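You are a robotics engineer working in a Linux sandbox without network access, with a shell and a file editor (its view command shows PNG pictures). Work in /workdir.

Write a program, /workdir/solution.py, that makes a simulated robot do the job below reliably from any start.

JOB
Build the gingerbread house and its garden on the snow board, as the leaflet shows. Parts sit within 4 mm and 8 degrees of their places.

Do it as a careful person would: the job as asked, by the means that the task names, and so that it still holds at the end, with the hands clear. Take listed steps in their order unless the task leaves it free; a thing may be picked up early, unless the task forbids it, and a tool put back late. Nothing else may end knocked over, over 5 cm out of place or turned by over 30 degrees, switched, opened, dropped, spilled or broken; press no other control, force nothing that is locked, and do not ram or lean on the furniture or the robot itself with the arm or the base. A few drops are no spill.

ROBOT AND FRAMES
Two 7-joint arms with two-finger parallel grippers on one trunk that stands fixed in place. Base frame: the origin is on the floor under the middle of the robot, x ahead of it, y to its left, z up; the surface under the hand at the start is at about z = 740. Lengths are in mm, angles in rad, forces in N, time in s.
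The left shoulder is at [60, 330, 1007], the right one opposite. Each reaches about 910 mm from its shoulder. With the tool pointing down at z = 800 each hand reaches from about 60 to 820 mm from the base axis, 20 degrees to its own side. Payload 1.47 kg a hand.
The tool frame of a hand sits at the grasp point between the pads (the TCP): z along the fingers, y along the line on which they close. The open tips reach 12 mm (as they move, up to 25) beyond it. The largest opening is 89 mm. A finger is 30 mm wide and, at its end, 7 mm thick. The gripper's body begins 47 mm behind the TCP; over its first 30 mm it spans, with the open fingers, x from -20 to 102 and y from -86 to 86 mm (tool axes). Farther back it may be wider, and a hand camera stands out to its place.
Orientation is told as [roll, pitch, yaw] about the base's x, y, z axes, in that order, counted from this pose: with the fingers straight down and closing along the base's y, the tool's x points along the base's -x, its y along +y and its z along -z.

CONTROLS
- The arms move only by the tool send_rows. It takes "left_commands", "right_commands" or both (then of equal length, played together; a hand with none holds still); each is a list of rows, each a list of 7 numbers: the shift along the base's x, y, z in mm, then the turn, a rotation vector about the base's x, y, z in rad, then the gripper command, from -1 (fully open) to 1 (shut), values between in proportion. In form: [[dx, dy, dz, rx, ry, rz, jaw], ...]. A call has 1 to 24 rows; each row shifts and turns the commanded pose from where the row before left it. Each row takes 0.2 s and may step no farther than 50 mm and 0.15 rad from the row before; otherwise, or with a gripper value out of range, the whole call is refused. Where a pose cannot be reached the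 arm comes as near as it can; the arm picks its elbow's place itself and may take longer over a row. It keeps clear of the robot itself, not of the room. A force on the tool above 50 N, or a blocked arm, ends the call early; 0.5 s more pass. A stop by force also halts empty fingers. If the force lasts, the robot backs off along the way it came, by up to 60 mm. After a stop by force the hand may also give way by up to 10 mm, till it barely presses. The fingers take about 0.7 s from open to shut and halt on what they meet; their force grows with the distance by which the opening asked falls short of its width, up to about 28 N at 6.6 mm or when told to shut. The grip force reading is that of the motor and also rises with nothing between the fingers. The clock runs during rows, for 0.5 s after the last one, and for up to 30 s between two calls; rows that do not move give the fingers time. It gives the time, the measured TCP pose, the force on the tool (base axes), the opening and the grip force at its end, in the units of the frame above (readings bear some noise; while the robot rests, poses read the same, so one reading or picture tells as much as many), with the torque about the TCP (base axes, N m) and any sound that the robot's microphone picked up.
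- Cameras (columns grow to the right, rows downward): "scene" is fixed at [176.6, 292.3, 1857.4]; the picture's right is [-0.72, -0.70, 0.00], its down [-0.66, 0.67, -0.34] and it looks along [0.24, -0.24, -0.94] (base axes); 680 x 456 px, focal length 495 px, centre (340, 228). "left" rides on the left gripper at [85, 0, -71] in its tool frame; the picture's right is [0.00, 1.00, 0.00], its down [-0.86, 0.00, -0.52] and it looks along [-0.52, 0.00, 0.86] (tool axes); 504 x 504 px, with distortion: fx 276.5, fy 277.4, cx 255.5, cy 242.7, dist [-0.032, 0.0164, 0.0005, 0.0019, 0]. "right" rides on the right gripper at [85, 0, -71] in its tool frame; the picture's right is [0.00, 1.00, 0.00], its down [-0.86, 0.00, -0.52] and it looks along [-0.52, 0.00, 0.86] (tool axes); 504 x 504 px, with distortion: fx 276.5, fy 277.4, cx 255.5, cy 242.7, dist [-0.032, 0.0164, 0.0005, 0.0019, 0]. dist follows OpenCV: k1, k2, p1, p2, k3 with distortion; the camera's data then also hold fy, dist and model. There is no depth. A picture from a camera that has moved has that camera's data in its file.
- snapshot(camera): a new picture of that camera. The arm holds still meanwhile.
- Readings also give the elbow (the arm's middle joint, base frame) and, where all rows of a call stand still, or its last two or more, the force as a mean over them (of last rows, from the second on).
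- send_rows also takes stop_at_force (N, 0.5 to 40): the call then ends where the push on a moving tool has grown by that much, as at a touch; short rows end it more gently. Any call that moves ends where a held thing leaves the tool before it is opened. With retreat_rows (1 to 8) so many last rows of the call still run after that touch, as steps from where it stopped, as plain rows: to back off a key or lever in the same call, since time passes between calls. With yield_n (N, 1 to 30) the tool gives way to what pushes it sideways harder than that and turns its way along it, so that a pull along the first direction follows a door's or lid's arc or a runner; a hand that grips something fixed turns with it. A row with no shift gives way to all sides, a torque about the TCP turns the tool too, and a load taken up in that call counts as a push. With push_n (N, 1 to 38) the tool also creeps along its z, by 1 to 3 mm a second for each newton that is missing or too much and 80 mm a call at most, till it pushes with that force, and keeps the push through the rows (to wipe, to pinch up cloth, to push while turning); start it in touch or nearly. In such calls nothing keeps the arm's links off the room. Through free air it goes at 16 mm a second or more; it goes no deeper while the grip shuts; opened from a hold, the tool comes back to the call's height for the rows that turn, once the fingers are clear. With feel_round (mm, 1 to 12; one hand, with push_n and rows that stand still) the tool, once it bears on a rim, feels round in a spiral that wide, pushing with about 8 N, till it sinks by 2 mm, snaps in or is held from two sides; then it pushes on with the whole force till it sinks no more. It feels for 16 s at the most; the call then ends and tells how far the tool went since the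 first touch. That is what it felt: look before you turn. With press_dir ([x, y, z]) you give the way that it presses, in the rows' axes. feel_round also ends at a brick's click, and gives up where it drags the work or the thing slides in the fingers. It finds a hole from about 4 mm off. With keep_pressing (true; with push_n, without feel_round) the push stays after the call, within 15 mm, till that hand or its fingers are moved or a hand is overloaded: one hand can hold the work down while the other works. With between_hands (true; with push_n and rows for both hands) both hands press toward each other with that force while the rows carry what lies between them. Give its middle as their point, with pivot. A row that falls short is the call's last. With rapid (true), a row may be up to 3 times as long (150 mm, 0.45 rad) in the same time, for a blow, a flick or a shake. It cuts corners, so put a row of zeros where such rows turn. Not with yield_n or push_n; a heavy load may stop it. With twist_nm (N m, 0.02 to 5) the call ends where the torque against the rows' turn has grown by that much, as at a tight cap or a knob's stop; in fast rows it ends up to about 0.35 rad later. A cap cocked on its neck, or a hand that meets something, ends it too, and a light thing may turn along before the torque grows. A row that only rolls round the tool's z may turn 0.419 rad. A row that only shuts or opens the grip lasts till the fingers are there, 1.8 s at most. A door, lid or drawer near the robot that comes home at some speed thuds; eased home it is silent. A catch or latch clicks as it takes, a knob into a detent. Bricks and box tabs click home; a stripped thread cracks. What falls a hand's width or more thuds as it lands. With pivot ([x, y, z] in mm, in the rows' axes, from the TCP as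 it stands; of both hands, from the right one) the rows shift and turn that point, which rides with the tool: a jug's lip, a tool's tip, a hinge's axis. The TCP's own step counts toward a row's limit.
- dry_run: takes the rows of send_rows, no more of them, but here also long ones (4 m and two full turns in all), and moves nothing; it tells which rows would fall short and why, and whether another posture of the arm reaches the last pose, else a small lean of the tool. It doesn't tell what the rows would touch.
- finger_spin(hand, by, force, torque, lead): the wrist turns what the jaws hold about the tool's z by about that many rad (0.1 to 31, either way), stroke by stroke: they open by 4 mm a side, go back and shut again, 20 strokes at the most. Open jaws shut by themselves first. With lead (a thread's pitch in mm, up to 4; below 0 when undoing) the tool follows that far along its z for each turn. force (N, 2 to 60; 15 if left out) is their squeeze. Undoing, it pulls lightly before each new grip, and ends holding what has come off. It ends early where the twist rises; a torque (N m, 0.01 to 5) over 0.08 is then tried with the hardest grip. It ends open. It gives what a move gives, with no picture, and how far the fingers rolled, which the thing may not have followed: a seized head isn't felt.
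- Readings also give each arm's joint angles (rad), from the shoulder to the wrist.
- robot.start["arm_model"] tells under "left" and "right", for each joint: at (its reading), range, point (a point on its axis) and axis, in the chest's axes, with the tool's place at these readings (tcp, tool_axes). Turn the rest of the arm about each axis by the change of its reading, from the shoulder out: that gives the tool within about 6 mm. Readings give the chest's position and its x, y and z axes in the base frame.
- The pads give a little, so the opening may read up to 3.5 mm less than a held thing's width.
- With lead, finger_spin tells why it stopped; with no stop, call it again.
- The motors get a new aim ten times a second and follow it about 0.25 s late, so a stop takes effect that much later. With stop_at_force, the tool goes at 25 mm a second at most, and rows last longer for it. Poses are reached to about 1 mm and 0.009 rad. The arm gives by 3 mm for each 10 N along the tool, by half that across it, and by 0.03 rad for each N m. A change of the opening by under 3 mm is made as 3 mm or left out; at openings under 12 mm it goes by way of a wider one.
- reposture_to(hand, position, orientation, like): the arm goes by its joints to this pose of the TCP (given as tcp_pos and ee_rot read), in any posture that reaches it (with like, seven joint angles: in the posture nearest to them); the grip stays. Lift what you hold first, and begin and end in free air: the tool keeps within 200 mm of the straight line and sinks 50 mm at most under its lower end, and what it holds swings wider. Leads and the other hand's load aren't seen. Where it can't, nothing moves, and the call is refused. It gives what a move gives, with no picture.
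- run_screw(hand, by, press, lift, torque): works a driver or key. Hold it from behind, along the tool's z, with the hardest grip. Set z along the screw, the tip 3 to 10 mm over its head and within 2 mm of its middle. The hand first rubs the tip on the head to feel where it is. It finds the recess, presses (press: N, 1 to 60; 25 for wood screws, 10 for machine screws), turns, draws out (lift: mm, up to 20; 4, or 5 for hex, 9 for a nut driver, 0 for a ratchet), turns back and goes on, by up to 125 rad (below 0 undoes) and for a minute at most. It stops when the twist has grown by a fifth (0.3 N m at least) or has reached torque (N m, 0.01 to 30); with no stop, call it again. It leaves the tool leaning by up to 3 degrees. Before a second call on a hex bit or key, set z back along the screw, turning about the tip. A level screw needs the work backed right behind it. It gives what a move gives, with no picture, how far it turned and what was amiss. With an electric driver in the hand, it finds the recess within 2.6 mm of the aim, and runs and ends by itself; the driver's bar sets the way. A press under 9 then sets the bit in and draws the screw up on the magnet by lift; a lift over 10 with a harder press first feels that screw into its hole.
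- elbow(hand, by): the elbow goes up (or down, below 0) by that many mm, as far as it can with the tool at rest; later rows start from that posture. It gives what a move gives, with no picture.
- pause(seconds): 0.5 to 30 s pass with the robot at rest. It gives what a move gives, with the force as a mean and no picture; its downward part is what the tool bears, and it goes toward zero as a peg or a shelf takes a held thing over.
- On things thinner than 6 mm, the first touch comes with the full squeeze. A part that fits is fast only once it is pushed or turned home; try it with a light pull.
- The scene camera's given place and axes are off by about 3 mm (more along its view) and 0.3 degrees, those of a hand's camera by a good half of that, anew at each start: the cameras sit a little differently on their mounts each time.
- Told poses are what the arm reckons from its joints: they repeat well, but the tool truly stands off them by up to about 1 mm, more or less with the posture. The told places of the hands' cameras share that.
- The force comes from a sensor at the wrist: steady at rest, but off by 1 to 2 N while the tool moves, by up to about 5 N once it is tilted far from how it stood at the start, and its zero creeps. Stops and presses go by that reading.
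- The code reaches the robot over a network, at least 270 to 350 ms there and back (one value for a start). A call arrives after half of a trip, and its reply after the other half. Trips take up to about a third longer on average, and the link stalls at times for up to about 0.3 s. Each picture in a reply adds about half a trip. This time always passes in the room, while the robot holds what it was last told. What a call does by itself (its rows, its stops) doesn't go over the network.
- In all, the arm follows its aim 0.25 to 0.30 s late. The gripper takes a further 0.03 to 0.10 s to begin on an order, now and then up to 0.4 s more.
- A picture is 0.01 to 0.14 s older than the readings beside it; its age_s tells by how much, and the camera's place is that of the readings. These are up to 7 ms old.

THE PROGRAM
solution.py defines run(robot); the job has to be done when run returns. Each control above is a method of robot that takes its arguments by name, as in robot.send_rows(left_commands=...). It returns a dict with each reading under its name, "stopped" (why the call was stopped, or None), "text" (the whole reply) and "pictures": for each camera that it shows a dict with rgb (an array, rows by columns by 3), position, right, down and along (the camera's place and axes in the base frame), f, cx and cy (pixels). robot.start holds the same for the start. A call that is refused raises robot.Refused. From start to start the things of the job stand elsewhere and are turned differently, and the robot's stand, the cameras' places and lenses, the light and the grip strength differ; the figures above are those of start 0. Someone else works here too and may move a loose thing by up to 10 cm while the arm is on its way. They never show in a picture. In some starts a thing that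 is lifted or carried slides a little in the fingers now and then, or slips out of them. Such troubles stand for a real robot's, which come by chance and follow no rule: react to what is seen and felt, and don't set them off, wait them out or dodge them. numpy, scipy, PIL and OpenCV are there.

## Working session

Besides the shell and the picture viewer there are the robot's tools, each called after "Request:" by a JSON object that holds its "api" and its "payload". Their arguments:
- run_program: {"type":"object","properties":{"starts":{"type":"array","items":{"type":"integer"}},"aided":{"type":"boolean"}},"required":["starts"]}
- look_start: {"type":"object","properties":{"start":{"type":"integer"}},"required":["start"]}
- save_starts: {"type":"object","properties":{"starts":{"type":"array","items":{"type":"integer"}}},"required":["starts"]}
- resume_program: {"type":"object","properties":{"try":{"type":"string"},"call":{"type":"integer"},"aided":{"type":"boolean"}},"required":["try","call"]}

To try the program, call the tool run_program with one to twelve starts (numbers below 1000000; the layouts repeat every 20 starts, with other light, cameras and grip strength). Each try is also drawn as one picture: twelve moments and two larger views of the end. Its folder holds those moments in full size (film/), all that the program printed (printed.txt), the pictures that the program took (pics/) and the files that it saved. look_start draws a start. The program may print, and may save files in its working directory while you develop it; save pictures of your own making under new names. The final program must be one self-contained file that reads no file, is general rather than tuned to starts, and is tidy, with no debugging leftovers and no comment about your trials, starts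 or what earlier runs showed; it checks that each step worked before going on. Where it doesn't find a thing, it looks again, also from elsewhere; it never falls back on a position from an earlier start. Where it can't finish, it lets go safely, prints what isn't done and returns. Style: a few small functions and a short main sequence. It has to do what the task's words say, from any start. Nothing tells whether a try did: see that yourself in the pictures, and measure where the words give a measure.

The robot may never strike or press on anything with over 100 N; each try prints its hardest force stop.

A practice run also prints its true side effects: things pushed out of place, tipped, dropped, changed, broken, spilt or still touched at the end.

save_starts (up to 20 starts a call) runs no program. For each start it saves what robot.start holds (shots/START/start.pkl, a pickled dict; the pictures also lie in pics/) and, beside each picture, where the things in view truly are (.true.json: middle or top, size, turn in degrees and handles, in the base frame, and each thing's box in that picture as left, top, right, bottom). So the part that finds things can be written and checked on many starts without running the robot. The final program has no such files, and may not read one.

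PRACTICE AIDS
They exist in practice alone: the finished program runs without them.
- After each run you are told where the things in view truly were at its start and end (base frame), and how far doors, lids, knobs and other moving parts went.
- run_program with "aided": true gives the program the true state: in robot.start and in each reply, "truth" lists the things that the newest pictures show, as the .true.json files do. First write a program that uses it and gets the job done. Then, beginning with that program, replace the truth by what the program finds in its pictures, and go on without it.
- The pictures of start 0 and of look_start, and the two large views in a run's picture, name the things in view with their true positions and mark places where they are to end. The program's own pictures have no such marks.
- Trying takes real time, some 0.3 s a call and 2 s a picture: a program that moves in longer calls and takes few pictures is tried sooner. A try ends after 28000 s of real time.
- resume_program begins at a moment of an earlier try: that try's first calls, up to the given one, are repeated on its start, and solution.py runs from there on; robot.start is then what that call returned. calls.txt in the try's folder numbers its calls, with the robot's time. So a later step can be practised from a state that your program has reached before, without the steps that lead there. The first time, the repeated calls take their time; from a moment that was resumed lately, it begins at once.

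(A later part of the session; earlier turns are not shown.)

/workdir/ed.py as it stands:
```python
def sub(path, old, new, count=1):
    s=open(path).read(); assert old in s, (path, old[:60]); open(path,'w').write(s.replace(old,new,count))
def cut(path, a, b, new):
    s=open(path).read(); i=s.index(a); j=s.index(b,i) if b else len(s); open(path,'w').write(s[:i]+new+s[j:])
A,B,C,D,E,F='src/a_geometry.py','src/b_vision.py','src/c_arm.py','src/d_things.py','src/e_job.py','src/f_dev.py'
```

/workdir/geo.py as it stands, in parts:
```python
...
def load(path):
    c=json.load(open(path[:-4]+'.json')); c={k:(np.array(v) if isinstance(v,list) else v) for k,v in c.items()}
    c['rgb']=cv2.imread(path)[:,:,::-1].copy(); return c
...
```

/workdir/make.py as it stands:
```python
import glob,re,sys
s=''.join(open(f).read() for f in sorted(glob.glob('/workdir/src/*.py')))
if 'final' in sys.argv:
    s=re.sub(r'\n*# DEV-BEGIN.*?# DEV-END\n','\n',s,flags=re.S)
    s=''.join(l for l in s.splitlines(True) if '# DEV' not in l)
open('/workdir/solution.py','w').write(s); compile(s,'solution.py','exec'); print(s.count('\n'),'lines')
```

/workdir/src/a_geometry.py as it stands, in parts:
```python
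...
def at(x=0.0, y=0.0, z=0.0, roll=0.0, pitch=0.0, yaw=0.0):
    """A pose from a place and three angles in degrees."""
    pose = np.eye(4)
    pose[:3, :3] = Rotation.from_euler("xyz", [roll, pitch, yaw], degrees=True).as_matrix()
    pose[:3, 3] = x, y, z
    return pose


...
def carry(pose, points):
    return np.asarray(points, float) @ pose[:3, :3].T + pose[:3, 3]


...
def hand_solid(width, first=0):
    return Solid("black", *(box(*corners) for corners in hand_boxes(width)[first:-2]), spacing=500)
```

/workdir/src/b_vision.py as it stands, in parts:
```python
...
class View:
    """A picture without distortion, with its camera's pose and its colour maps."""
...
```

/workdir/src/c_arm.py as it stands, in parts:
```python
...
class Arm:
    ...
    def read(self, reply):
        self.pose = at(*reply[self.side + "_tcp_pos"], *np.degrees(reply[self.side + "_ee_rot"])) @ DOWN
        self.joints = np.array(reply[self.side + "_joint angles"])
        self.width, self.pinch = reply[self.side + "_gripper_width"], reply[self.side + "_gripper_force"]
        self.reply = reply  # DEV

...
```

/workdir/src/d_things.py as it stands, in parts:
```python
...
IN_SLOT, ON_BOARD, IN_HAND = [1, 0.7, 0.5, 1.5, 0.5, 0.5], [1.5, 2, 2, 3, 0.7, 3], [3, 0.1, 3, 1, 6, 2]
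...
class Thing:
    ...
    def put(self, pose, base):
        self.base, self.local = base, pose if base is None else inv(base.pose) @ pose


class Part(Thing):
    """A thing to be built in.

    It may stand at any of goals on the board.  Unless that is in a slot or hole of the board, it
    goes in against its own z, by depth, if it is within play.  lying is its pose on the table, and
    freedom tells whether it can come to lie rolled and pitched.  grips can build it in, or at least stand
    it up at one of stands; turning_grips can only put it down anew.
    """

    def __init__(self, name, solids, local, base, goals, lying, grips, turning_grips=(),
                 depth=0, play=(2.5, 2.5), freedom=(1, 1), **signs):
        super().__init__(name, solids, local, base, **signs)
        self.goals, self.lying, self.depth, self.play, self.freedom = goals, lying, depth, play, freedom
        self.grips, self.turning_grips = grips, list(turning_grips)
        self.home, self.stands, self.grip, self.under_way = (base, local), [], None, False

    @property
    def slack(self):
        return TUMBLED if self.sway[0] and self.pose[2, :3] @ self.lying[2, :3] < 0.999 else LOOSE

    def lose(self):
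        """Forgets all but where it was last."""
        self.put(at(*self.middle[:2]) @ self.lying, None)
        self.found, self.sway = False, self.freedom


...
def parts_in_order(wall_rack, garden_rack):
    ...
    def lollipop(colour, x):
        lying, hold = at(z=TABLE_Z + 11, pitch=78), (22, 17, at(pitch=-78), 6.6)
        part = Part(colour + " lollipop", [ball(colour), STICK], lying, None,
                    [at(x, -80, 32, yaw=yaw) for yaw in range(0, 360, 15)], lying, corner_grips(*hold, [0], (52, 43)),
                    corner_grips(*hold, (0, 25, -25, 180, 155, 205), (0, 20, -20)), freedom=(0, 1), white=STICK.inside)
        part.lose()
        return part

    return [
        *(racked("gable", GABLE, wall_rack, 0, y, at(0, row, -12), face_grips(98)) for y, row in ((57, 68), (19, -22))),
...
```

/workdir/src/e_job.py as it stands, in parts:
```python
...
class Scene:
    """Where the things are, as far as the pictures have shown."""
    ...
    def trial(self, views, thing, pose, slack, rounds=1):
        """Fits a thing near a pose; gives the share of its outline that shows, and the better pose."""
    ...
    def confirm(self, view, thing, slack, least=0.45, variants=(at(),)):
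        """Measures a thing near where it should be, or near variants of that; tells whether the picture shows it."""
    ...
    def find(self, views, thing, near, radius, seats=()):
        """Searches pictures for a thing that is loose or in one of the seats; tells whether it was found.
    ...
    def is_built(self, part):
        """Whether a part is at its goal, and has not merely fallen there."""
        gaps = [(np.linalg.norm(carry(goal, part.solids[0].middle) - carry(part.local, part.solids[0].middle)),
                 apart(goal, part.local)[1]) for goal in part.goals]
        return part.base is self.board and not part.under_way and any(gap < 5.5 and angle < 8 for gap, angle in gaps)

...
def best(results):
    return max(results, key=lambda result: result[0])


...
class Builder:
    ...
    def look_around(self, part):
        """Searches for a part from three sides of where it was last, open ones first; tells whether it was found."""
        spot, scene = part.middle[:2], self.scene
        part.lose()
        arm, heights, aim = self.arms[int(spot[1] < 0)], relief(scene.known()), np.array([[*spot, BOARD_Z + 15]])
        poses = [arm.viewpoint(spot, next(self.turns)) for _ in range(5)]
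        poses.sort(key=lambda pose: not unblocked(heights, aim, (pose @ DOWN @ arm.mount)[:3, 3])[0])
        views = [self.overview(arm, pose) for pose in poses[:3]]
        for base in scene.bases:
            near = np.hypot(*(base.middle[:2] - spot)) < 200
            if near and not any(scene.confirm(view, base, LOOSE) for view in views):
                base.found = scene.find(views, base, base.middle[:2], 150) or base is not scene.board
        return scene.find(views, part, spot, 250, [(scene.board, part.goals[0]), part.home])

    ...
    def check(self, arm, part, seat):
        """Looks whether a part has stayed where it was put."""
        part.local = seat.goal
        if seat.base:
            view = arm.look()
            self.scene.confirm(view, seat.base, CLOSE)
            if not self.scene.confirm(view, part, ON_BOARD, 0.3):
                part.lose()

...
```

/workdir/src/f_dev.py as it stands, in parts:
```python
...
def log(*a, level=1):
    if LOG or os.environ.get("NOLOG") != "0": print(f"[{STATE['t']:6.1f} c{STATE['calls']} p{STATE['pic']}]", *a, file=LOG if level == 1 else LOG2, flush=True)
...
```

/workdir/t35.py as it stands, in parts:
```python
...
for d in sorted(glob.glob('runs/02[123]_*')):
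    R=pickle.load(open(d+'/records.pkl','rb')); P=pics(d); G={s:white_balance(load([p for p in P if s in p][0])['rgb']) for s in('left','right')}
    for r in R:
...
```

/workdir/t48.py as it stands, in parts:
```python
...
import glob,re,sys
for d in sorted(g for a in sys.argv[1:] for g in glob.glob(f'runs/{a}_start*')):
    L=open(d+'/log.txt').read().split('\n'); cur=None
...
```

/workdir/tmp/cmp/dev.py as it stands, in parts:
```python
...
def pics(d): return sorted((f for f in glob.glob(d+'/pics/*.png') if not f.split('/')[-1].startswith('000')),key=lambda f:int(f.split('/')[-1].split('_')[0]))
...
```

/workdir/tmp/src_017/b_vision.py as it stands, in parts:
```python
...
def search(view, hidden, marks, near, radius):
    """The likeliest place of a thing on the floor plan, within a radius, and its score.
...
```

```bash
cd /workdir && cat t45.py; cat > tmp/e92.py <<'E'
from ed import *
sub(D,'''        self.home, self.stands, self.grip, self.under_way = (base, local), [], None, False
''','''        self.home, self.stands, self.leanings = (base, local), [], [at()]
        self.grip, self.under_way = None, False
''')
sub(D,'''    it up at one of stands; turning_grips can only put it down anew.
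''','''    it up at one of stands; turning_grips can only put it down anew.  leanings tell how it may settle at its goal.
''')
sub(D,'''        part.lose()
        return part

    return [''','''        part.leanings += [at(z=-38, yaw=yaw) @ at(roll=5) @ at(z=38, yaw=-yaw) for yaw in range(0, 360, 45)]
        part.lose()
        return part

    return [''')
sub(E,'''            if not self.scene.confirm(view, part, ON_BOARD, 0.3):''','''            if not self.scene.confirm(view, part, ON_BOARD, 0.3, part.leanings):''')
sub(E,'''        return scene.find(views, part, spot, 250, [(scene.board, part.goals[0]), part.home])''','''        seats = [(scene.board, part.goals[0] @ leaning) for leaning in part.leanings]
        return scene.find(views, part, spot, 250, [*seats, part.home])''')
E
PYTHONPATH=. python3 tmp/e92.py; sed -n 30,45p t22.py
```

```text
import glob,re,sys,collections,numpy as np
np.set_printoptions(precision=1,suppress=True,linewidth=200)
D=collections.defaultdict(list); again=collections.Counter()
for d in sorted(g for r in sys.argv[1:] for g in glob.glob(f'runs/{r}_*')):
    L=open(d+'/log.txt').read().split('\n')
    for i,l in enumerate(L[:-4]):
        if '   push ' in l and 'fit snow' in L[i+1] and ' fit ' in L[i+2]:
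            m=re.search(r'fit (.*?) d \[(.*?)\] share (\S+)',L[i+2])
            D[m[1].split()[-1]].append([*map(float,m[2].split()),float(m[3])])
            nxt=[x for x in L[i+3:i+6] if 'found '+m[1] in x]
            if nxt or float(m[3])<=0.3: print(d[5:],' '.join(L[i+2].split())[:150])
for k,v in D.items():
    v=np.array(v); print(k.ljust(9),len(v),'rms',np.sqrt((v[:,:6]**2).mean(0)),'max',np.abs(v[:,:6]).max(0),'share min',np.sort(v[:,6])[:4]*100)
if __name__=='__main__':
  for a in sys.argv[1:]:
    if a=='v': continue
    d,*ks=a.split(':'); d=glob.glob(f'runs/{d}*')[0]; F=pickle.load(open(d+'/finds.pkl','rb'))
    for k in map(int,ks) if ks else range(len(F)):
        f=F[k]
        if not ks and not (f['things'][f['index']][4][0]): continue
        sc,th,vs=scene_of(d,f); t=time.process_time(); print(d[5:],k,[v.pic for v in vs],end='')
        sc.find(vs,th,f['near'],f['radius'])
        if verbose: print(f'{time.process_time()-t:.0f}s')
        for v in vs:
            ims.append(draw(v,th)); cv2.putText(ims[-1],f'{d[-3:]}:{k}',(5,20),0,.6,(255,0,0),2)
  tile(ims,5 if len(ims)>8 else 4)
```

```bash
cd /workdir && export OMP_NUM_THREADS=1 && cat > t49.py <<'E'
# replay the check of lollipops with leanings
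from dev import *
import dev,re
dev.log=lambda *a,**k:None
np.set_printoptions(precision=1,suppress=True)
out=[]
for d in sorted(g for a in sys.argv[1:] for g in glob.glob(f'runs/{a}_start*')):
    R=pickle.load(open(d+'/records.pkl','rb')); F=pickle.load(open(d+'/finds.pkl','rb')); L=open(d+'/log.txt').read().split('\n')
    checks={}
    for i,l in enumerate(L[:-3]):
        if '   push ' in l and 'fit snow' in L[i+1] and 'lollipop' in L[i+2] and ' fit ' in L[i+2]:
            m=re.search(r' p(\d+)\].*share (\S+).*true: \[(.*?)\].*tilt (\d+)',L[i+2])
            if m: checks[int(m[1])]=float(m[2]),np.array(m[3].split(),float),int(m[4])
    for i,r in enumerate(R):
        if r['pic'] in checks and 'lollipop' in r['name']:
            sc=Scene(); sc.board.local=R[i-1]['pose']; sc.board.found=True
            part=[p for p in sc.parts if p.name==r['name']][0]
            for p in sc.parts[:sc.parts.index(part)]: p.base,p.local=sc.board,p.goals[0]
            part.put(r['prior'],sc.board); side=1 if 'left' in os.path.basename(pics(d)[r['pic']-1]) else 0
            v=View(load(pics(d)[r['pic']-1]),F[0]['views'][side][1],r['view']); v.hand=hand_solid(30),r['tool']
            old,res,tilt=checks[r['pic']]; true=carry(r['pose'],res+[0,0,-16.5])
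            share,pose=best(sc.trial([v],part,part.pose@x,ON_BOARD) for x in part.leanings)
            part.put(pose,sc.board); gap=np.linalg.norm(part.middle-carry(r['prior'],[0,0,0]))
            out.append((old,share,gap,np.degrees(np.arccos(pose[2,2])),tilt,np.linalg.norm(carry(pose,[0,0,-16.5])-true),sc.is_built(part)))
            if tilt>2 or gap>4 or share<0.45: print(d[5:],part.name[0],f'share {old:.2f}->{share:.2f} gap {gap:.1f} tilt {out[-1][3]:.0f}/{tilt} err {out[-1][5]:.1f} built {out[-1][6]}',flush=True)
o=np.array(out,float); print(len(o),'min share',np.sort(o[:,1])[:4]*100,'max gap',np.sort(o[:,2])[-4:],'built',o[:,6].sum())
E
NOLOG=0 timeout 550 python3 t49.py 025 026 030
```

```text
025_start172 r share 0.39->0.45 gap 3.3 tilt 5/4 err 1.9 built True
025_start173 y share 0.63->0.69 gap 3.5 tilt 4/5 err 0.6 built True
025_start174 y share 0.51->0.49 gap 3.4 tilt 5/6 err 1.4 built True
025_start175 y share 0.39->0.43 gap 3.4 tilt 5/5 err 5.2 built True
025_start177 y share 0.78->0.78 gap 2.2 tilt 2/5 err 2.0 built True
025_start178 y share 0.58->0.56 gap 3.0 tilt 5/3 err 3.0 built True
025_start179 y share 0.41->0.47 gap 3.3 tilt 5/6 err 1.2 built True
025_start180 y share 0.44->0.51 gap 3.3 tilt 5/5 err 0.8 built True
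025_start181 y share 0.62->0.62 gap 2.6 tilt 1/6 err 3.5 built True
025_start182 r share 0.56->0.69 gap 3.9 tilt 5/5 err 0.8 built True
025_start182 y share 0.46->0.46 gap 0.8 tilt 1/5 err 1.8 built True
026_start184 r share 0.68->0.68 gap 2.6 tilt 2/5 err 2.5 built True
026_start185 r share 0.40->0.38 gap 0.7 tilt 0/0 err 0.7 built True
026_start186 r share 0.42->0.47 gap 3.3 tilt 5/5 err 1.7 built True
026_start186 y share 0.46->0.51 gap 2.3 tilt 5/4 err 2.6 built True
026_start188 y share 0.32->0.52 gap 3.3 tilt 5/5 err 0.9 built True
026_start190 y share 0.55->0.54 gap 2.7 tilt 0/5 err 3.1 built True
026_start191 r share 0.57->0.63 gap 3.4 tilt 5/5 err 1.8 built True
026_start194 r share 0.44->0.42 gap 2.4 tilt 6/0 err 1.9 built True
026_start196 r share 0.32->0.44 gap 3.1 tilt 8/5 err 1.5 built True
030_start246 y share 0.42->0.42 gap 1.2 tilt 3/0 err 1.7 built True
030_start247 y share 0.45->0.50 gap 2.9 tilt 5/3 err 1.0 built True
030_start252 r share 0.32->0.49 gap 3.6 tilt 6/6 err 2.5 built True
030_start252 y share 0.36->0.43 gap 3.5 tilt 4/0 err 4.4 built True
030_start253 r share 0.53->0.59 gap 3.2 tilt 4/4 err 0.7 built True
030_start254 r share 0.36->0.42 gap 3.9 tilt 6/6 err 1.7 built True
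030_start255 r share 0.23->0.40 gap 3.4 tilt 7/5 err 2.6 built True
69 min share [38.  39.8 41.5 41.5] max gap [3.7 3.8 3.9 3.9] built 69.0
```

```bash
cd /workdir && export OMP_NUM_THREADS=1 && python3 - <<'E'
import sys; sys.path.insert(0,'.')
from ed import *
sub(E,"any(gap < 5.5 and angle < 8 for gap, angle in gaps)","any(gap < 5.5 and angle < 10 for gap, angle in gaps)")
E
python3 t45.py 030 026 025 | cut -c1-190; python3 - <<'E'
import glob,re,collections,numpy as np
D=collections.defaultdict(list)
for d in glob.glob('/workdir/runs/030_*')+glob.glob('/workdir/runs/026_*'):
    L=open(d+'/log.txt').read().split('\n'); n=0; cur=None
    for l in L:
        if ' plan ' in l: cur=l.split('plan ')[1].split(':')[0].split()[-1]; D[cur].append(0)
        if cur and ('touch [' in l or ' aim ' in l): D[cur][-1]+=1
for k,v in D.items(): print(k.ljust(9),len(v),np.bincount(v))
E
```

```text
030_start255 [1143.9 c516 p63] fit red lollipop d [ 0.2 0.2 0.4 0.5 -0. -0. ] share 0.23 n 104 true: [ 1.7 -3.6 1.3] yaw 79 tilt 5/1
gable     72 rms [1.1 0.6 1.1 0.3 1.  0.2] max [1.8 1.3 2.3 1.1 3.5 0.5] share min [71. 72. 74. 76.]
wall      70 rms [1.  0.4 0.4 0.2 0.9 0.3] max [1.6 1.3 1.2 0.6 1.8 0.7] share min [72. 75. 76. 76.]
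door      35 rms [0.5 0.7 0.7 1.  0.5 0.3] max [0.9 1.1 1.6 2.6 1.2 1.2] share min [42. 57. 58. 60.]
panel     70 rms [1.  2.2 0.8 0.3 0.2 0.2] max [2.7 3.3 1.8 0.8 0.6 0.5] share min [86. 87. 89. 90.]
stick     35 rms [0.6 0.4 0.5 0.5 0.6 0.1] max [1.3 0.8 1.1 1.2 1.4 0.3] share min [83. 85. 87. 88.]
tree      140 rms [0.3 0.6 0.6 0.3 0.5 0.5] max [1.1 1.5 1.4 0.8 1.2 1.4] share min [59. 64. 66. 68.]
fence     70 rms [0.7 0.3 0.5 0.5 0.3 0.2] max [1.3 0.8 0.9 1.9 0.7 0.6] share min [86. 89. 90. 91.]
lollipop  69 rms [0.3 0.7 0.9 1.  0.1 0.1] max [0.9 2.4 2.9 2.6 0.5 0.3] share min [23. 31. 32. 32.]
gable     51 [ 4 43  3  1]
wall      46 [ 0  0 46]
door      23 [ 0 15  6  2]
panel     52 [ 6  0 45  0  0  0  1]
stick     23 [ 0  0  4 18  1]
tree      92 [ 0 46 41  5]
fence     46 [ 0 28  9  1  1  0  2  1  1  2  0  0  0  0  0  0  0  0  0  1]
lollipop  68 [22 38  5  1  0  0  1  0  1]
```

```bash
cd /workdir && python3 make.py && cp -r src old/src_031
```

```text
1660 lines
```

Request:
{"api": "run_program", "payload": {"starts": [256,257,258,259,260,261,262,263,264,265,266,271], "aided": true}}

```text
start 256: the program ran to its end; ended at 1705 s after 757 calls; force stops 0; side effects: none; picture: runs/031_start256/film.png
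truly, at the start (base frame, mm): snow board middle [385.0, 15.0, 750.0], turned -94.0 degrees; gable wall middle [572.0, 296.0, 814.0], turned -78.0 degrees; gable wall middle [609.0, 304.0, 814.0], turned -78.0 degrees; chocolate door panel middle [494.0, -228.0, 777.0], turned -81.0 degrees; lower tree piece middle [471.0, -338.0, 774.0], turned -81.0 degrees; lower tree piece middle [510.0, -332.0, 774.0], turned -81.0 degrees; biscuit fence middle [534.0, -222.0, 769.0], turned -81.0 degrees; biscuit fence middle [573.0, -216.0, 769.0], turned -81.0 degrees; side wall middle [498.0, 280.0, 777.0], turned -78.0 degrees; roof panel middle [347.0, 357.0, 751.0], turned -142.0 degrees; upper tree piece middle [550.0, -326.0, 781.0], turned -81.0 degrees; side wall middle [535.0, 288.0, 777.0], turned -78.0 degrees; roof panel middle [357.0, -244.0, 751.0], turned 91.0 degrees; upper tree piece middle [589.0, -320.0, 781.0], turned -81.0 degrees; red lollipop middle [399.0, -443.0, 748.0], turned 104.0 degrees; yellow lollipop middle [256.0, -308.0, 748.0], turned -109.0 degrees
truly, at the end (base frame, mm): snow board middle [385.0, 15.0, 750.0], turned -94.0 degrees; gable wall middle [365.0, 16.0, 815.0], turned -94.0 degrees; gable wall middle [455.0, 9.0, 815.0], turned -94.0 degrees; chocolate door panel middle [352.0, 16.0, 778.0], turned 86.0 degrees; lower tree piece middle [373.0, 129.0, 775.0], turned 86.0 degrees; lower tree piece middle [358.0, -97.0, 775.0], turned -94.0 degrees; biscuit fence middle [311.0, 105.0, 770.0], turned 86.0 degrees; biscuit fence middle [299.0, -65.0, 770.0], turned 86.0 degrees; roof panel middle [414.0, 56.0, 856.0], turned 176.0 degrees; upper tree piece middle [374.0, 130.0, 795.0], turned -4.0 degrees; side wall middle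 [407.0, -31.0, 790.0], turned -4.0 degrees; roof panel middle [407.0, -31.0, 856.0], turned -4.0 degrees; upper tree piece middle [358.0, -97.0, 795.0], turned -4.0 degrees; red lollipop middle [309.0, 47.0, 775.0], turned 89.0 degrees; yellow lollipop middle [305.0, -7.0, 775.0], turned -79.0 degrees; candy stick middle [411.0, 12.0, 891.0], turned -94.0 degrees
the left arm does not get there
Trouble with the yellow lollipop: the right arm does not get there

start 257: the program ran to its end; ended at 1302 s after 583 calls; force stops 0; side effects: none; picture: runs/031_start257/film.png
truly, at the start (base frame, mm): snow board middle [464.0, 63.0, 750.0], turned 95.0 degrees; gable wall middle [708.0, 307.0, 814.0], turned -98.0 degrees; gable wall middle [746.0, 302.0, 814.0], turned -98.0 degrees; chocolate door panel middle [585.0, -181.0, 777.0], turned -80.0 degrees; lower tree piece middle [564.0, -291.0, 774.0], turned -80.0 degrees; lower tree piece middle [603.0, -284.0, 774.0], turned -80.0 degrees; biscuit fence middle [624.0, -174.0, 769.0], turned -80.0 degrees; biscuit fence middle [664.0, -167.0, 769.0], turned -80.0 degrees; side wall middle [633.0, 317.0, 777.0], turned -98.0 degrees; roof panel middle [496.0, 419.0, 751.0], turned 58.0 degrees; upper tree piece middle [643.0, -277.0, 781.0], turned -80.0 degrees; side wall middle [671.0, 312.0, 777.0], turned -98.0 degrees; roof panel middle [418.0, -262.0, 751.0], turned -179.0 degrees; upper tree piece middle [682.0, -270.0, 781.0], turned -80.0 degrees; red lollipop middle [748.0, -271.0, 748.0], turned 173.0 degrees; yellow lollipop middle [346.0, -160.0, 748.0], turned 144.0 degrees
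truly, at the end (base frame, mm): snow board middle [464.0, 64.0, 750.0], turned 95.0 degrees; gable wall middle [484.0, 66.0, 815.0], turned 95.0 degrees; gable wall middle [395.0, 58.0, 815.0], turned -85.0 degrees; chocolate door panel middle [497.0, 67.0, 778.0], turned 95.0 degrees; lower tree piece middle [494.0, -48.0, 775.0], turned -85.0 degrees; lower tree piece middle [475.0, 178.0, 775.0], turned 95.0 degrees; biscuit fence middle [551.0, -15.0, 770.0], turned -85.0 degrees; biscuit fence middle [537.0, 156.0, 770.0], turned 95.0 degrees; side wall middle [443.0, 19.0, 790.0], turned -175.0 degrees; roof panel middle [435.0, 105.0, 856.0], turned -175.0 degrees; upper tree piece middle [493.0, -47.0, 795.0], turned 5.0 degrees; side wall middle [437.0, 104.0, 790.0], turned -175.0 degrees; roof panel middle [445.0, 19.0, 856.0], turned 5.0 degrees; upper tree piece middle [476.0, 179.0, 795.0], turned 5.0 degrees; red lollipop middle [543.0, 41.0, 776.0], turned -51.0 degrees; yellow lollipop middle [540.0, 97.0, 775.0], turned -22.0 degrees

start 258: the program ran to its end; ended at 1357 s after 606 calls; force stops 0; side effects: none; picture: runs/031_start258/film.png
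truly, at the start (base frame, mm): snow board middle [555.0, 96.0, 750.0], turned -99.0 degrees; gable wall middle [688.0, 363.0, 814.0], turned -92.0 degrees; gable wall middle [726.0, 362.0, 814.0], turned -92.0 degrees; chocolate door panel middle [620.0, -140.0, 777.0], turned -90.0 degrees; lower tree piece middle [580.0, -245.0, 774.0], turned -90.0 degrees; lower tree piece middle [620.0, -245.0, 774.0], turned -90.0 degrees; biscuit fence middle [660.0, -140.0, 769.0], turned -90.0 degrees; biscuit fence middle [700.0, -140.0, 769.0], turned -90.0 degrees; side wall middle [612.0, 365.0, 777.0], turned -92.0 degrees; roof panel middle [475.0, 407.0, 751.0], turned -75.0 degrees; upper tree piece middle [660.0, -245.0, 781.0], turned -90.0 degrees; side wall middle [650.0, 364.0, 777.0], turned -92.0 degrees; roof panel middle [469.0, -189.0, 751.0], turned 96.0 degrees; upper tree piece middle [700.0, -245.0, 781.0], turned -90.0 degrees; red lollipop middle [749.0, -54.0, 748.0], turned 108.0 degrees; yellow lollipop middle [769.0, -150.0, 748.0], turned -162.0 degrees
truly, at the end (base frame, mm): snow board middle [555.0, 96.0, 750.0], turned -99.0 degrees; gable wall middle [536.0, 99.0, 815.0], turned 81.0 degrees; gable wall middle [625.0, 85.0, 815.0], turned -99.0 degrees; chocolate door panel middle [523.0, 100.0, 778.0], turned -99.0 degrees; lower tree piece middle [553.0, 211.0, 775.0], turned -99.0 degrees; lower tree piece middle [518.0, -13.0, 775.0], turned 81.0 degrees; biscuit fence middle [490.0, 193.0, 770.0], turned 81.0 degrees; biscuit fence middle [463.0, 24.0, 770.0], turned -99.0 degrees; side wall middle [588.0, 135.0, 790.0], turned 171.0 degrees; roof panel middle [588.0, 135.0, 856.0], turned 171.0 degrees; upper tree piece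 middle [554.0, 212.0, 795.0], turned 171.0 degrees; side wall middle [573.0, 49.0, 790.0], turned 171.0 degrees; roof panel middle [573.0, 49.0, 856.0], turned -9.0 degrees; upper tree piece middle [519.0, -13.0, 795.0], turned 172.0 degrees; red lollipop middle [482.0, 134.0, 775.0], turned 145.0 degrees; yellow lollipop middle [474.0, 82.0, 775.0], turned 39.0 degrees
d in row 15 (right hand): the held thing left the tool; the commanded pose is now the measured one

start 259: the program ran to its end; ended at 1261 s after 575 calls; force stops 0; side effects: none; picture: runs/031_start259/film.png
truly, at the start (base frame, mm): snow board middle [396.0, 40.0, 750.0], turned -80.0 degrees; gable wall middle [535.0, 359.0, 814.0], turned -105.0 degrees; gable wall middle [572.0, 350.0, 814.0], turned -105.0 degrees; chocolate door panel middle [470.0, -190.0, 777.0], turned -90.0 degrees; lower tree piece middle [430.0, -295.0, 774.0], turned -90.0 degrees; lower tree piece middle [470.0, -295.0, 774.0], turned -90.0 degrees; biscuit fence middle [510.0, -190.0, 769.0], turned -90.0 degrees; biscuit fence middle [550.0, -190.0, 769.0], turned -90.0 degrees; side wall middle [462.0, 379.0, 777.0], turned -105.0 degrees; roof panel middle [305.0, 309.0, 751.0], turned -100.0 degrees; upper tree piece middle [510.0, -295.0, 781.0], turned -90.0 degrees; side wall middle [498.0, 369.0, 777.0], turned -105.0 degrees; roof panel middle [322.0, -316.0, 751.0], turned -3.0 degrees; upper tree piece middle [550.0, -295.0, 781.0], turned -90.0 degrees; red lollipop middle [522.0, -414.0, 748.0], turned -122.0 degrees; yellow lollipop middle [610.0, -180.0, 748.0], turned -84.0 degrees
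truly, at the end (base frame, mm): snow board middle [396.0, 40.0, 750.0], turned -80.0 degrees; gable wall middle [377.0, 36.0, 815.0], turned 100.0 degrees; gable wall middle [465.0, 52.0, 815.0], turned 100.0 degrees; chocolate door panel middle [364.0, 33.0, 778.0], turned -80.0 degrees; lower tree piece middle [356.0, 148.0, 775.0], turned -80.0 degrees; lower tree piece middle [397.0, -75.0, 775.0], turned 100.0 degrees; biscuit fence middle [302.0, 110.0, 770.0], turned 100.0 degrees; biscuit fence middle [332.0, -58.0, 770.0], turned 100.0 degrees; side wall middle [414.0, 87.0, 790.0], turned -170.0 degrees; roof panel middle [415.0, 87.0, 856.0], turned -170.0 degrees; upper tree piece middle [357.0, 149.0, 795.0], turned -170.0 degrees; side wall middle [428.0, 2.0, 790.0], turned -170.0 degrees; roof panel middle [428.0, 1.0, 856.0], turned 10.0 degrees; upper tree piece middle [396.0, -76.0, 795.0], turned -170.0 degrees; red lollipop middle [315.0, 52.0, 775.0], turned 13.0 degrees; yellow lollipop middle [325.0, 0.0, 776.0], turned 59.0 degrees
ped in row 6 (left hand): the held thing left the tool; the commanded pose is now the measured one

start 260: the program ran to its end; ended at 1305 s after 600 calls; force stops 0; side effects: none; picture: runs/031_start260/film.png
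truly, at the start (base frame, mm): snow board middle [415.0, 99.0, 750.0], turned -92.0 degrees; gable wall middle [566.0, 405.0, 814.0], turned -92.0 degrees; gable wall middle [604.0, 404.0, 814.0], turned -92.0 degrees; chocolate door panel middle [465.0, -135.0, 777.0], turned -90.0 degrees; lower tree piece middle [424.0, -240.0, 774.0], turned -90.0 degrees; lower tree piece middle [464.0, -240.0, 774.0], turned -90.0 degrees; biscuit fence middle [505.0, -135.0, 769.0], turned -90.0 degrees; biscuit fence middle [545.0, -135.0, 769.0], turned -90.0 degrees; side wall middle [490.0, 407.0, 777.0], turned -92.0 degrees; roof panel middle [347.0, 465.0, 751.0], turned -115.0 degrees; upper tree piece middle [504.0, -240.0, 781.0], turned -90.0 degrees; side wall middle [528.0, 406.0, 777.0], turned -92.0 degrees; roof panel middle [317.0, -147.0, 751.0], turned -86.0 degrees; upper tree piece middle [544.0, -240.0, 781.0], turned -90.0 degrees; red lollipop middle [578.0, -43.0, 748.0], turned -138.0 degrees; yellow lollipop middle [260.0, 78.0, 748.0], turned -23.0 degrees
truly, at the end (base frame, mm): snow board middle [415.0, 99.0, 750.0], turned -92.0 degrees; gable wall middle [395.0, 100.0, 815.0], turned 88.0 degrees; gable wall middle [485.0, 97.0, 815.0], turned 88.0 degrees; chocolate door panel middle [381.0, 100.0, 778.0], turned -92.0 degrees; lower tree piece middle [398.0, 214.0, 775.0], turned -92.0 degrees; lower tree piece middle [392.0, -13.0, 775.0], turned 88.0 degrees; biscuit fence middle [337.0, 187.0, 770.0], turned 89.0 degrees; biscuit fence middle [332.0, 17.0, 770.0], turned 88.0 degrees; side wall middle [442.0, 142.0, 790.0], turned 178.0 degrees; roof panel middle [442.0, 142.0, 856.0], turned 178.0 degrees; upper tree piece middle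 [398.0, 215.0, 795.0], turned 178.0 degrees; side wall middle [439.0, 55.0, 790.0], turned 178.0 degrees; roof panel middle [439.0, 55.0, 856.0], turned -2.0 degrees; upper tree piece middle [392.0, -13.0, 795.0], turned 179.0 degrees; red lollipop middle [337.0, 129.0, 775.0], turned 91.0 degrees; yellow lollipop middle [336.0, 75.0, 776.0], turned 46.0 degrees
ed in row 4 (right hand): the held thing left the tool; the commanded pose is now the measured one

start 261: the program ran to its end; ended at 1217 s after 553 calls; force stops 0; side effects: none; picture: runs/031_start261/film.png
truly, at the start (base frame, mm): snow board middle [426.0, -66.0, 750.0], turned -84.0 degrees; gable wall middle [579.0, 218.0, 814.0], turned -82.0 degrees; gable wall middle [617.0, 223.0, 814.0], turned -82.0 degrees; chocolate door panel middle [520.0, -290.0, 777.0], turned -90.0 degrees; lower tree piece middle [480.0, -395.0, 774.0], turned -90.0 degrees; lower tree piece middle [520.0, -395.0, 774.0], turned -90.0 degrees; biscuit fence middle [560.0, -290.0, 769.0], turned -90.0 degrees; biscuit fence middle [600.0, -290.0, 769.0], turned -90.0 degrees; side wall middle [504.0, 207.0, 777.0], turned -82.0 degrees; roof panel middle [371.0, 254.0, 751.0], turned 174.0 degrees; upper tree piece middle [560.0, -395.0, 781.0], turned -90.0 degrees; side wall middle [541.0, 212.0, 777.0], turned -82.0 degrees; roof panel middle [374.0, -452.0, 751.0], turned 106.0 degrees; upper tree piece middle [600.0, -395.0, 781.0], turned -90.0 degrees; red lollipop middle [694.0, -195.0, 748.0], turned -12.0 degrees; yellow lollipop middle [692.0, -373.0, 748.0], turned 13.0 degrees
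truly, at the end (base frame, mm): snow board middle [426.0, -67.0, 750.0], turned -84.0 degrees; gable wall middle [407.0, -69.0, 815.0], turned -84.0 degrees; gable wall middle [496.0, -59.0, 815.0], turned -84.0 degrees; lower tree piece middle [394.0, 44.0, 775.0], turned 96.0 degrees; lower tree piece middle [418.0, -182.0, 775.0], turned -84.0 degrees; biscuit fence middle [338.0, 10.0, 770.0], turned 96.0 degrees; biscuit fence middle [356.0, -160.0, 770.0], turned 96.0 degrees; roof panel middle [447.0, -21.0, 856.0], turned -173.0 degrees; upper tree piece middle [393.0, 43.0, 795.0], turned 5.0 degrees; side wall middle [456.0, -107.0, 790.0], turned 7.0 degrees; roof panel middle [457.0, -107.0, 856.0], turned 7.0 degrees; upper tree piece middle [417.0, -182.0, 795.0], turned 6.0 degrees; red lollipop middle [345.0, -48.0, 775.0], turned 84.0 degrees; yellow lollipop middle [351.0, -102.0, 775.0], turned 55.0 degrees; candy stick middle [453.0, -64.0, 891.0], turned 97.0 degrees

start 262: the program ran to its end; ended at 2189 s after 861 calls; force stops 0; side effects: none; picture: runs/031_start262/film.png
truly, at the start (base frame, mm): snow board middle [407.0, 52.0, 750.0], turned -92.0 degrees; gable wall middle [503.0, 313.0, 814.0], turned -105.0 degrees; gable wall middle [540.0, 302.0, 814.0], turned -105.0 degrees; chocolate door panel middle [511.0, -200.0, 777.0], turned -99.0 degrees; lower tree piece middle [456.0, -298.0, 774.0], turned -99.0 degrees; lower tree piece middle [496.0, -304.0, 774.0], turned -99.0 degrees; biscuit fence middle [551.0, -206.0, 769.0], turned -99.0 degrees; biscuit fence middle [591.0, -212.0, 769.0], turned -99.0 degrees; side wall middle [430.0, 333.0, 777.0], turned -105.0 degrees; roof panel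 middle [284.0, 317.0, 751.0], turned -83.0 degrees; upper tree piece middle [535.0, -310.0, 781.0], turned -99.0 degrees; side wall middle [467.0, 323.0, 777.0], turned -105.0 degrees; roof panel middle [331.0, -214.0, 751.0], turned -101.0 degrees; upper tree piece middle [575.0, -316.0, 781.0], turned -99.0 degrees; red lollipop middle [249.0, 37.0, 748.0], turned -88.0 degrees; yellow lollipop middle [595.0, -28.0, 748.0], turned -70.0 degrees
truly, at the end (base frame, mm): snow board middle [407.0, 52.0, 750.0], turned -92.0 degrees; gable wall middle [387.0, 52.0, 815.0], turned 88.0 degrees; gable wall middle [477.0, 49.0, 815.0], turned 88.0 degrees; chocolate door panel middle [373.0, 52.0, 778.0], turned -92.0 degrees; lower tree piece middle [391.0, 166.0, 775.0], turned -92.0 degrees; lower tree piece middle [383.0, -61.0, 775.0], turned 88.0 degrees; biscuit fence middle [329.0, 140.0, 770.0], turned 88.0 degrees; biscuit fence middle [324.0, -31.0, 770.0], turned 88.0 degrees; side wall middle [433.0, 93.0, 790.0], turned 178.0 degrees; roof panel middle [434.0, 94.0, 856.0], turned 178.0 degrees; upper tree piece middle [391.0, 166.0, 795.0], turned 178.0 degrees; side wall middle [431.0, 7.0, 790.0], turned 178.0 degrees; roof panel middle [430.0, 7.0, 856.0], turned -2.0 degrees; upper tree piece middle [384.0, -62.0, 795.0], turned 178.0 degrees; red lollipop middle [328.0, 80.0, 776.0], turned 122.0 degrees; yellow lollipop middle [512.0, 25.0, 759.0], turned 111.0 degrees
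ith the yellow lollipop: no grip reaches both its place and its goal
Not built in: yellow lollipop

start 263: the program ran to its end; ended at 1226 s after 562 calls; force stops 0; side effects: none; picture: runs/031_start263/film.png
truly, at the start (base frame, mm): snow board middle [506.0, -10.0, 750.0], turned -83.0 degrees; gable wall middle [659.0, 292.0, 814.0], turned -127.0 degrees; gable wall middle [690.0, 269.0, 814.0], turned -127.0 degrees; chocolate door panel middle [570.0, -240.0, 777.0], turned -90.0 degrees; lower tree piece middle [530.0, -345.0, 774.0], turned -90.0 degrees; lower tree piece middle [570.0, -345.0, 774.0], turned -90.0 degrees; biscuit fence middle [610.0, -240.0, 769.0], turned -90.0 degrees; biscuit fence middle [650.0, -240.0, 769.0], turned -90.0 degrees; side wall middle [599.0, 338.0, 777.0], turned -127.0 degrees; roof panel middle [434.0, 263.0, 751.0], turned -85.0 degrees; upper tree piece middle [610.0, -345.0, 781.0], turned -90.0 degrees; side wall middle [629.0, 315.0, 777.0], turned -127.0 degrees; roof panel middle [437.0, -293.0, 751.0], turned 83.0 degrees; upper tree piece middle [650.0, -345.0, 781.0], turned -90.0 degrees; red lollipop middle [334.0, -165.0, 748.0], turned -97.0 degrees; yellow lollipop middle [728.0, -259.0, 748.0], turned -22.0 degrees
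truly, at the end (base frame, mm): snow board middle [506.0, -10.0, 750.0], turned -83.0 degrees; gable wall middle [486.0, -13.0, 815.0], turned 97.0 degrees; gable wall middle [575.0, -1.0, 815.0], turned 97.0 degrees; chocolate door panel middle [473.0, -15.0, 778.0], turned 97.0 degrees; lower tree piece middle [471.0, 100.0, 775.0], turned 97.0 degrees; lower tree piece middle [500.0, -125.0, 775.0], turned -83.0 degrees; biscuit fence middle [416.0, 65.0, 770.0], turned 97.0 degrees; biscuit fence middle [437.0, -105.0, 770.0], turned 97.0 degrees; side wall middle [526.0, 36.0, 790.0], turned -173.0 degrees; roof panel middle [525.0, 36.0, 856.0], turned -173.0 degrees; upper tree piece middle [470.0, 100.0, 795.0], turned 7.0 degrees; side wall middle [537.0, -50.0, 790.0], turned -173.0 degrees; roof panel middle [537.0, -50.0, 856.0], turned 7.0 degrees; upper tree piece middle [499.0, -125.0, 795.0], turned 7.0 degrees; red lollipop middle [425.0, 7.0, 775.0], turned 116.0 degrees; candy stick middle [532.0, -7.0, 891.0], turned -83.0 degrees

start 264: the program ran to its end; ended at 1223 s after 552 calls; force stops 0; side effects: none; picture: runs/031_start264/film.png
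truly, at the start (base frame, mm): snow board middle [467.0, 92.0, 750.0], turned -84.0 degrees; gable wall middle [600.0, 401.0, 814.0], turned -107.0 degrees; gable wall middle [636.0, 390.0, 814.0], turned -107.0 degrees; chocolate door panel middle [569.0, -147.0, 777.0], turned -90.0 degrees; lower tree piece middle [529.0, -252.0, 774.0], turned -90.0 degrees; lower tree piece middle [569.0, -252.0, 774.0], turned -90.0 degrees; biscuit fence middle [609.0, -147.0, 769.0], turned -90.0 degrees; biscuit fence middle [649.0, -147.0, 769.0], turned -90.0 degrees; side wall middle [527.0, 423.0, 777.0], turned -107.0 degrees; roof panel middle [389.0, 431.0, 751.0], turned -118.0 degrees; upper tree piece middle [609.0, -252.0, 781.0], turned -90.0 degrees; side wall middle [564.0, 412.0, 777.0], turned -107.0 degrees; roof panel middle [387.0, -257.0, 751.0], turned -4.0 degrees; upper tree piece middle [649.0, -252.0, 781.0], turned -90.0 degrees; red lollipop middle [299.0, 137.0, 748.0], turned 3.0 degrees; yellow lollipop middle [312.0, -18.0, 748.0], turned -9.0 degrees
truly, at the end (base frame, mm): snow board middle [467.0, 92.0, 750.0], turned -84.0 degrees; gable wall middle [448.0, 90.0, 815.0], turned 95.0 degrees; gable wall middle [537.0, 98.0, 815.0], turned 95.0 degrees; chocolate door panel middle [435.0, 88.0, 778.0], turned -84.0 degrees; lower tree piece middle [437.0, 203.0, 775.0], turned -84.0 degrees; lower tree piece middle [459.0, -23.0, 775.0], turned 96.0 degrees; biscuit fence middle [379.0, 169.0, 770.0], turned 95.0 degrees; biscuit fence middle [396.0, -1.0, 770.0], turned 96.0 degrees; side wall middle [489.0, 138.0, 790.0], turned -174.0 degrees; roof panel middle [487.0, 137.0, 856.0], turned -175.0 degrees; upper tree piece middle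 [437.0, 204.0, 795.0], turned -175.0 degrees; side wall middle [496.0, 52.0, 790.0], turned -175.0 degrees; roof panel middle [499.0, 51.0, 856.0], turned 5.0 degrees; upper tree piece middle [459.0, -23.0, 795.0], turned -174.0 degrees; red lollipop middle [387.0, 111.0, 775.0], turned 130.0 degrees; yellow lollipop middle [392.0, 57.0, 775.0], turned 159.0 degrees

start 265: the program ran to its end; ended at 1433 s after 684 calls; force stops 0; side effects: none; picture: runs/031_start265/film.png
truly, at the start (base frame, mm): snow board middle [483.0, 38.0, 750.0], turned -90.0 degrees; gable wall middle [620.0, 319.0, 814.0], turned -76.0 degrees; gable wall middle [657.0, 328.0, 814.0], turned -76.0 degrees; chocolate door panel middle [523.0, -221.0, 777.0], turned -66.0 degrees; lower tree piece middle [530.0, -333.0, 774.0], turned -66.0 degrees; lower tree piece middle [566.0, -316.0, 774.0], turned -66.0 degrees; biscuit fence middle [559.0, -204.0, 769.0], turned -66.0 degrees; biscuit fence middle [596.0, -187.0, 769.0], turned -66.0 degrees; side wall middle [546.0, 300.0, 777.0], turned -76.0 degrees; roof panel middle [334.0, 447.0, 751.0], turned -80.0 degrees; upper tree piece middle [603.0, -300.0, 781.0], turned -66.0 degrees; side wall middle [583.0, 309.0, 777.0], turned -76.0 degrees; roof panel middle [356.0, -323.0, 751.0], turned -10.0 degrees; upper tree piece middle [639.0, -283.0, 781.0], turned -66.0 degrees; red lollipop middle [337.0, -69.0, 748.0], turned -14.0 degrees; yellow lollipop middle [323.0, 197.0, 748.0], turned -41.0 degrees
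truly, at the end (base frame, mm): snow board middle [483.0, 38.0, 750.0], turned -90.0 degrees; gable wall middle [464.0, 38.0, 815.0], turned -90.0 degrees; gable wall middle [554.0, 38.0, 815.0], turned -90.0 degrees; chocolate door panel middle [451.0, 38.0, 778.0], turned 90.0 degrees; lower tree piece middle [462.0, 152.0, 775.0], turned 90.0 degrees; lower tree piece middle [464.0, -75.0, 775.0], turned -90.0 degrees; biscuit fence middle [403.0, 123.0, 770.0], turned 90.0 degrees; biscuit fence middle [404.0, -48.0, 770.0], turned 91.0 degrees; roof panel middle [508.0, 82.0, 856.0], turned -180.0 degrees; upper tree piece middle [462.0, 151.0, 795.0], turned 0.0 degrees; roof panel middle [510.0, -5.0, 856.0], turned 0.0 degrees; upper tree piece middle [464.0, -75.0, 795.0], turned 1.0 degrees; red lollipop middle [407.0, 66.0, 776.0], turned 94.0 degrees; yellow lollipop middle [405.0, 9.0, 776.0], turned 49.0 degrees; candy stick middle [510.0, 38.0, 891.0], turned 90.0 degrees
ool; the commanded pose is now the measured one
Trouble with the roof panel: the fingers missed it

start 266: the program ran to its end; ended at 1230 s after 572 calls; force stops 0; side effects: none; picture: runs/031_start266/film.png
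truly, at the start (base frame, mm): snow board middle [510.0, -63.0, 750.0], turned 82.0 degrees; gable wall middle [628.0, 214.0, 814.0], turned -85.0 degrees; gable wall middle [666.0, 217.0, 814.0], turned -85.0 degrees; chocolate door panel middle [565.0, -326.0, 777.0], turned -80.0 degrees; lower tree piece middle [544.0, -437.0, 774.0], turned -80.0 degrees; lower tree piece middle [583.0, -430.0, 774.0], turned -80.0 degrees; biscuit fence middle [604.0, -319.0, 769.0], turned -80.0 degrees; biscuit fence middle [643.0, -312.0, 769.0], turned -80.0 degrees; side wall middle [552.0, 208.0, 777.0], turned -85.0 degrees; roof panel middle [430.0, 187.0, 751.0], turned -166.0 degrees; upper tree piece middle [623.0, -423.0, 781.0], turned -80.0 degrees; side wall middle [590.0, 211.0, 777.0], turned -85.0 degrees; roof panel middle [406.0, -315.0, 751.0], turned -89.0 degrees; upper tree piece middle [662.0, -415.0, 781.0], turned -80.0 degrees; red lollipop middle [399.0, -455.0, 748.0], turned 44.0 degrees; yellow lollipop middle [646.0, -491.0, 755.0], turned -5.0 degrees
truly, at the end (base frame, mm): snow board middle [510.0, -63.0, 750.0], turned 82.0 degrees; gable wall middle [530.0, -66.0, 815.0], turned -98.0 degrees; gable wall middle [441.0, -54.0, 815.0], turned -98.0 degrees; lower tree piece middle [515.0, -178.0, 775.0], turned -97.0 degrees; lower tree piece middle [545.0, 47.0, 775.0], turned 83.0 degrees; biscuit fence middle [578.0, -159.0, 770.0], turned -98.0 degrees; biscuit fence middle [600.0, 11.0, 770.0], turned -97.0 degrees; side wall middle [480.0, -102.0, 790.0], turned -7.0 degrees; roof panel middle [492.0, -16.0, 856.0], turned 172.0 degrees; upper tree piece middle [515.0, -179.0, 795.0], turned -7.0 degrees; roof panel middle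 [480.0, -103.0, 856.0], turned -8.0 degrees; upper tree piece middle [546.0, 47.0, 795.0], turned -7.0 degrees; red lollipop middle [584.0, -100.0, 775.0], turned -109.0 degrees; yellow lollipop middle [591.0, -47.0, 775.0], turned -115.0 degrees; candy stick middle [486.0, -60.0, 891.0], turned 82.0 degrees

start 271: the program ran to its end; ended at 1229 s after 555 calls; force stops 0; side effects: none; picture: runs/031_start271/film.png
truly, at the start (base frame, mm): snow board middle [377.0, 68.0, 750.0], turned 179.0 degrees; gable wall middle [615.0, 310.0, 814.0], turned -102.0 degrees; gable wall middle [653.0, 302.0, 814.0], turned -102.0 degrees; chocolate door panel middle [456.0, -204.0, 777.0], turned -90.0 degrees; lower tree piece middle [416.0, -309.0, 774.0], turned -90.0 degrees; lower tree piece middle [456.0, -309.0, 774.0], turned -90.0 degrees; biscuit fence middle [496.0, -204.0, 769.0], turned -90.0 degrees; biscuit fence middle [536.0, -205.0, 769.0], turned -90.0 degrees; side wall middle [541.0, 326.0, 777.0], turned -102.0 degrees; roof panel middle [406.0, 300.0, 751.0], turned 77.0 degrees; upper tree piece middle [496.0, -309.0, 781.0], turned -90.0 degrees; side wall middle [578.0, 318.0, 777.0], turned -102.0 degrees; roof panel middle [322.0, -140.0, 751.0], turned -89.0 degrees; upper tree piece middle [536.0, -310.0, 781.0], turned -90.0 degrees; red lollipop middle [512.0, -89.0, 748.0], turned -41.0 degrees; yellow lollipop middle [630.0, -232.0, 748.0], turned -33.0 degrees
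truly, at the end (base frame, mm): snow board middle [377.0, 68.0, 750.0], turned 179.0 degrees; gable wall middle [377.0, 87.0, 815.0], turned 179.0 degrees; gable wall middle [375.0, -3.0, 815.0], turned 179.0 degrees; chocolate door panel middle [377.0, 101.0, 778.0], turned 179.0 degrees; lower tree piece middle [491.0, 86.0, 775.0], turned 179.0 degrees; lower tree piece middle [264.0, 90.0, 775.0], turned -1.0 degrees; biscuit fence middle [464.0, 146.0, 770.0], turned -1.0 degrees; biscuit fence middle [293.0, 150.0, 770.0], turned -1.0 degrees; side wall middle [420.0, 41.0, 790.0], turned 89.0 degrees; roof panel middle [333.0, 43.0, 856.0], turned -91.0 degrees; upper tree piece middle [491.0, 85.0, 795.0], turned -91.0 degrees; side wall middle [333.0, 44.0, 790.0], turned 88.0 degrees; roof panel middle [420.0, 41.0, 856.0], turned 89.0 degrees; upper tree piece middle [265.0, 91.0, 795.0], turned -91.0 degrees; red lollipop middle [406.0, 145.0, 775.0], turned -87.0 degrees; yellow lollipop middle [352.0, 146.0, 775.0], turned 62.0 degrees
```

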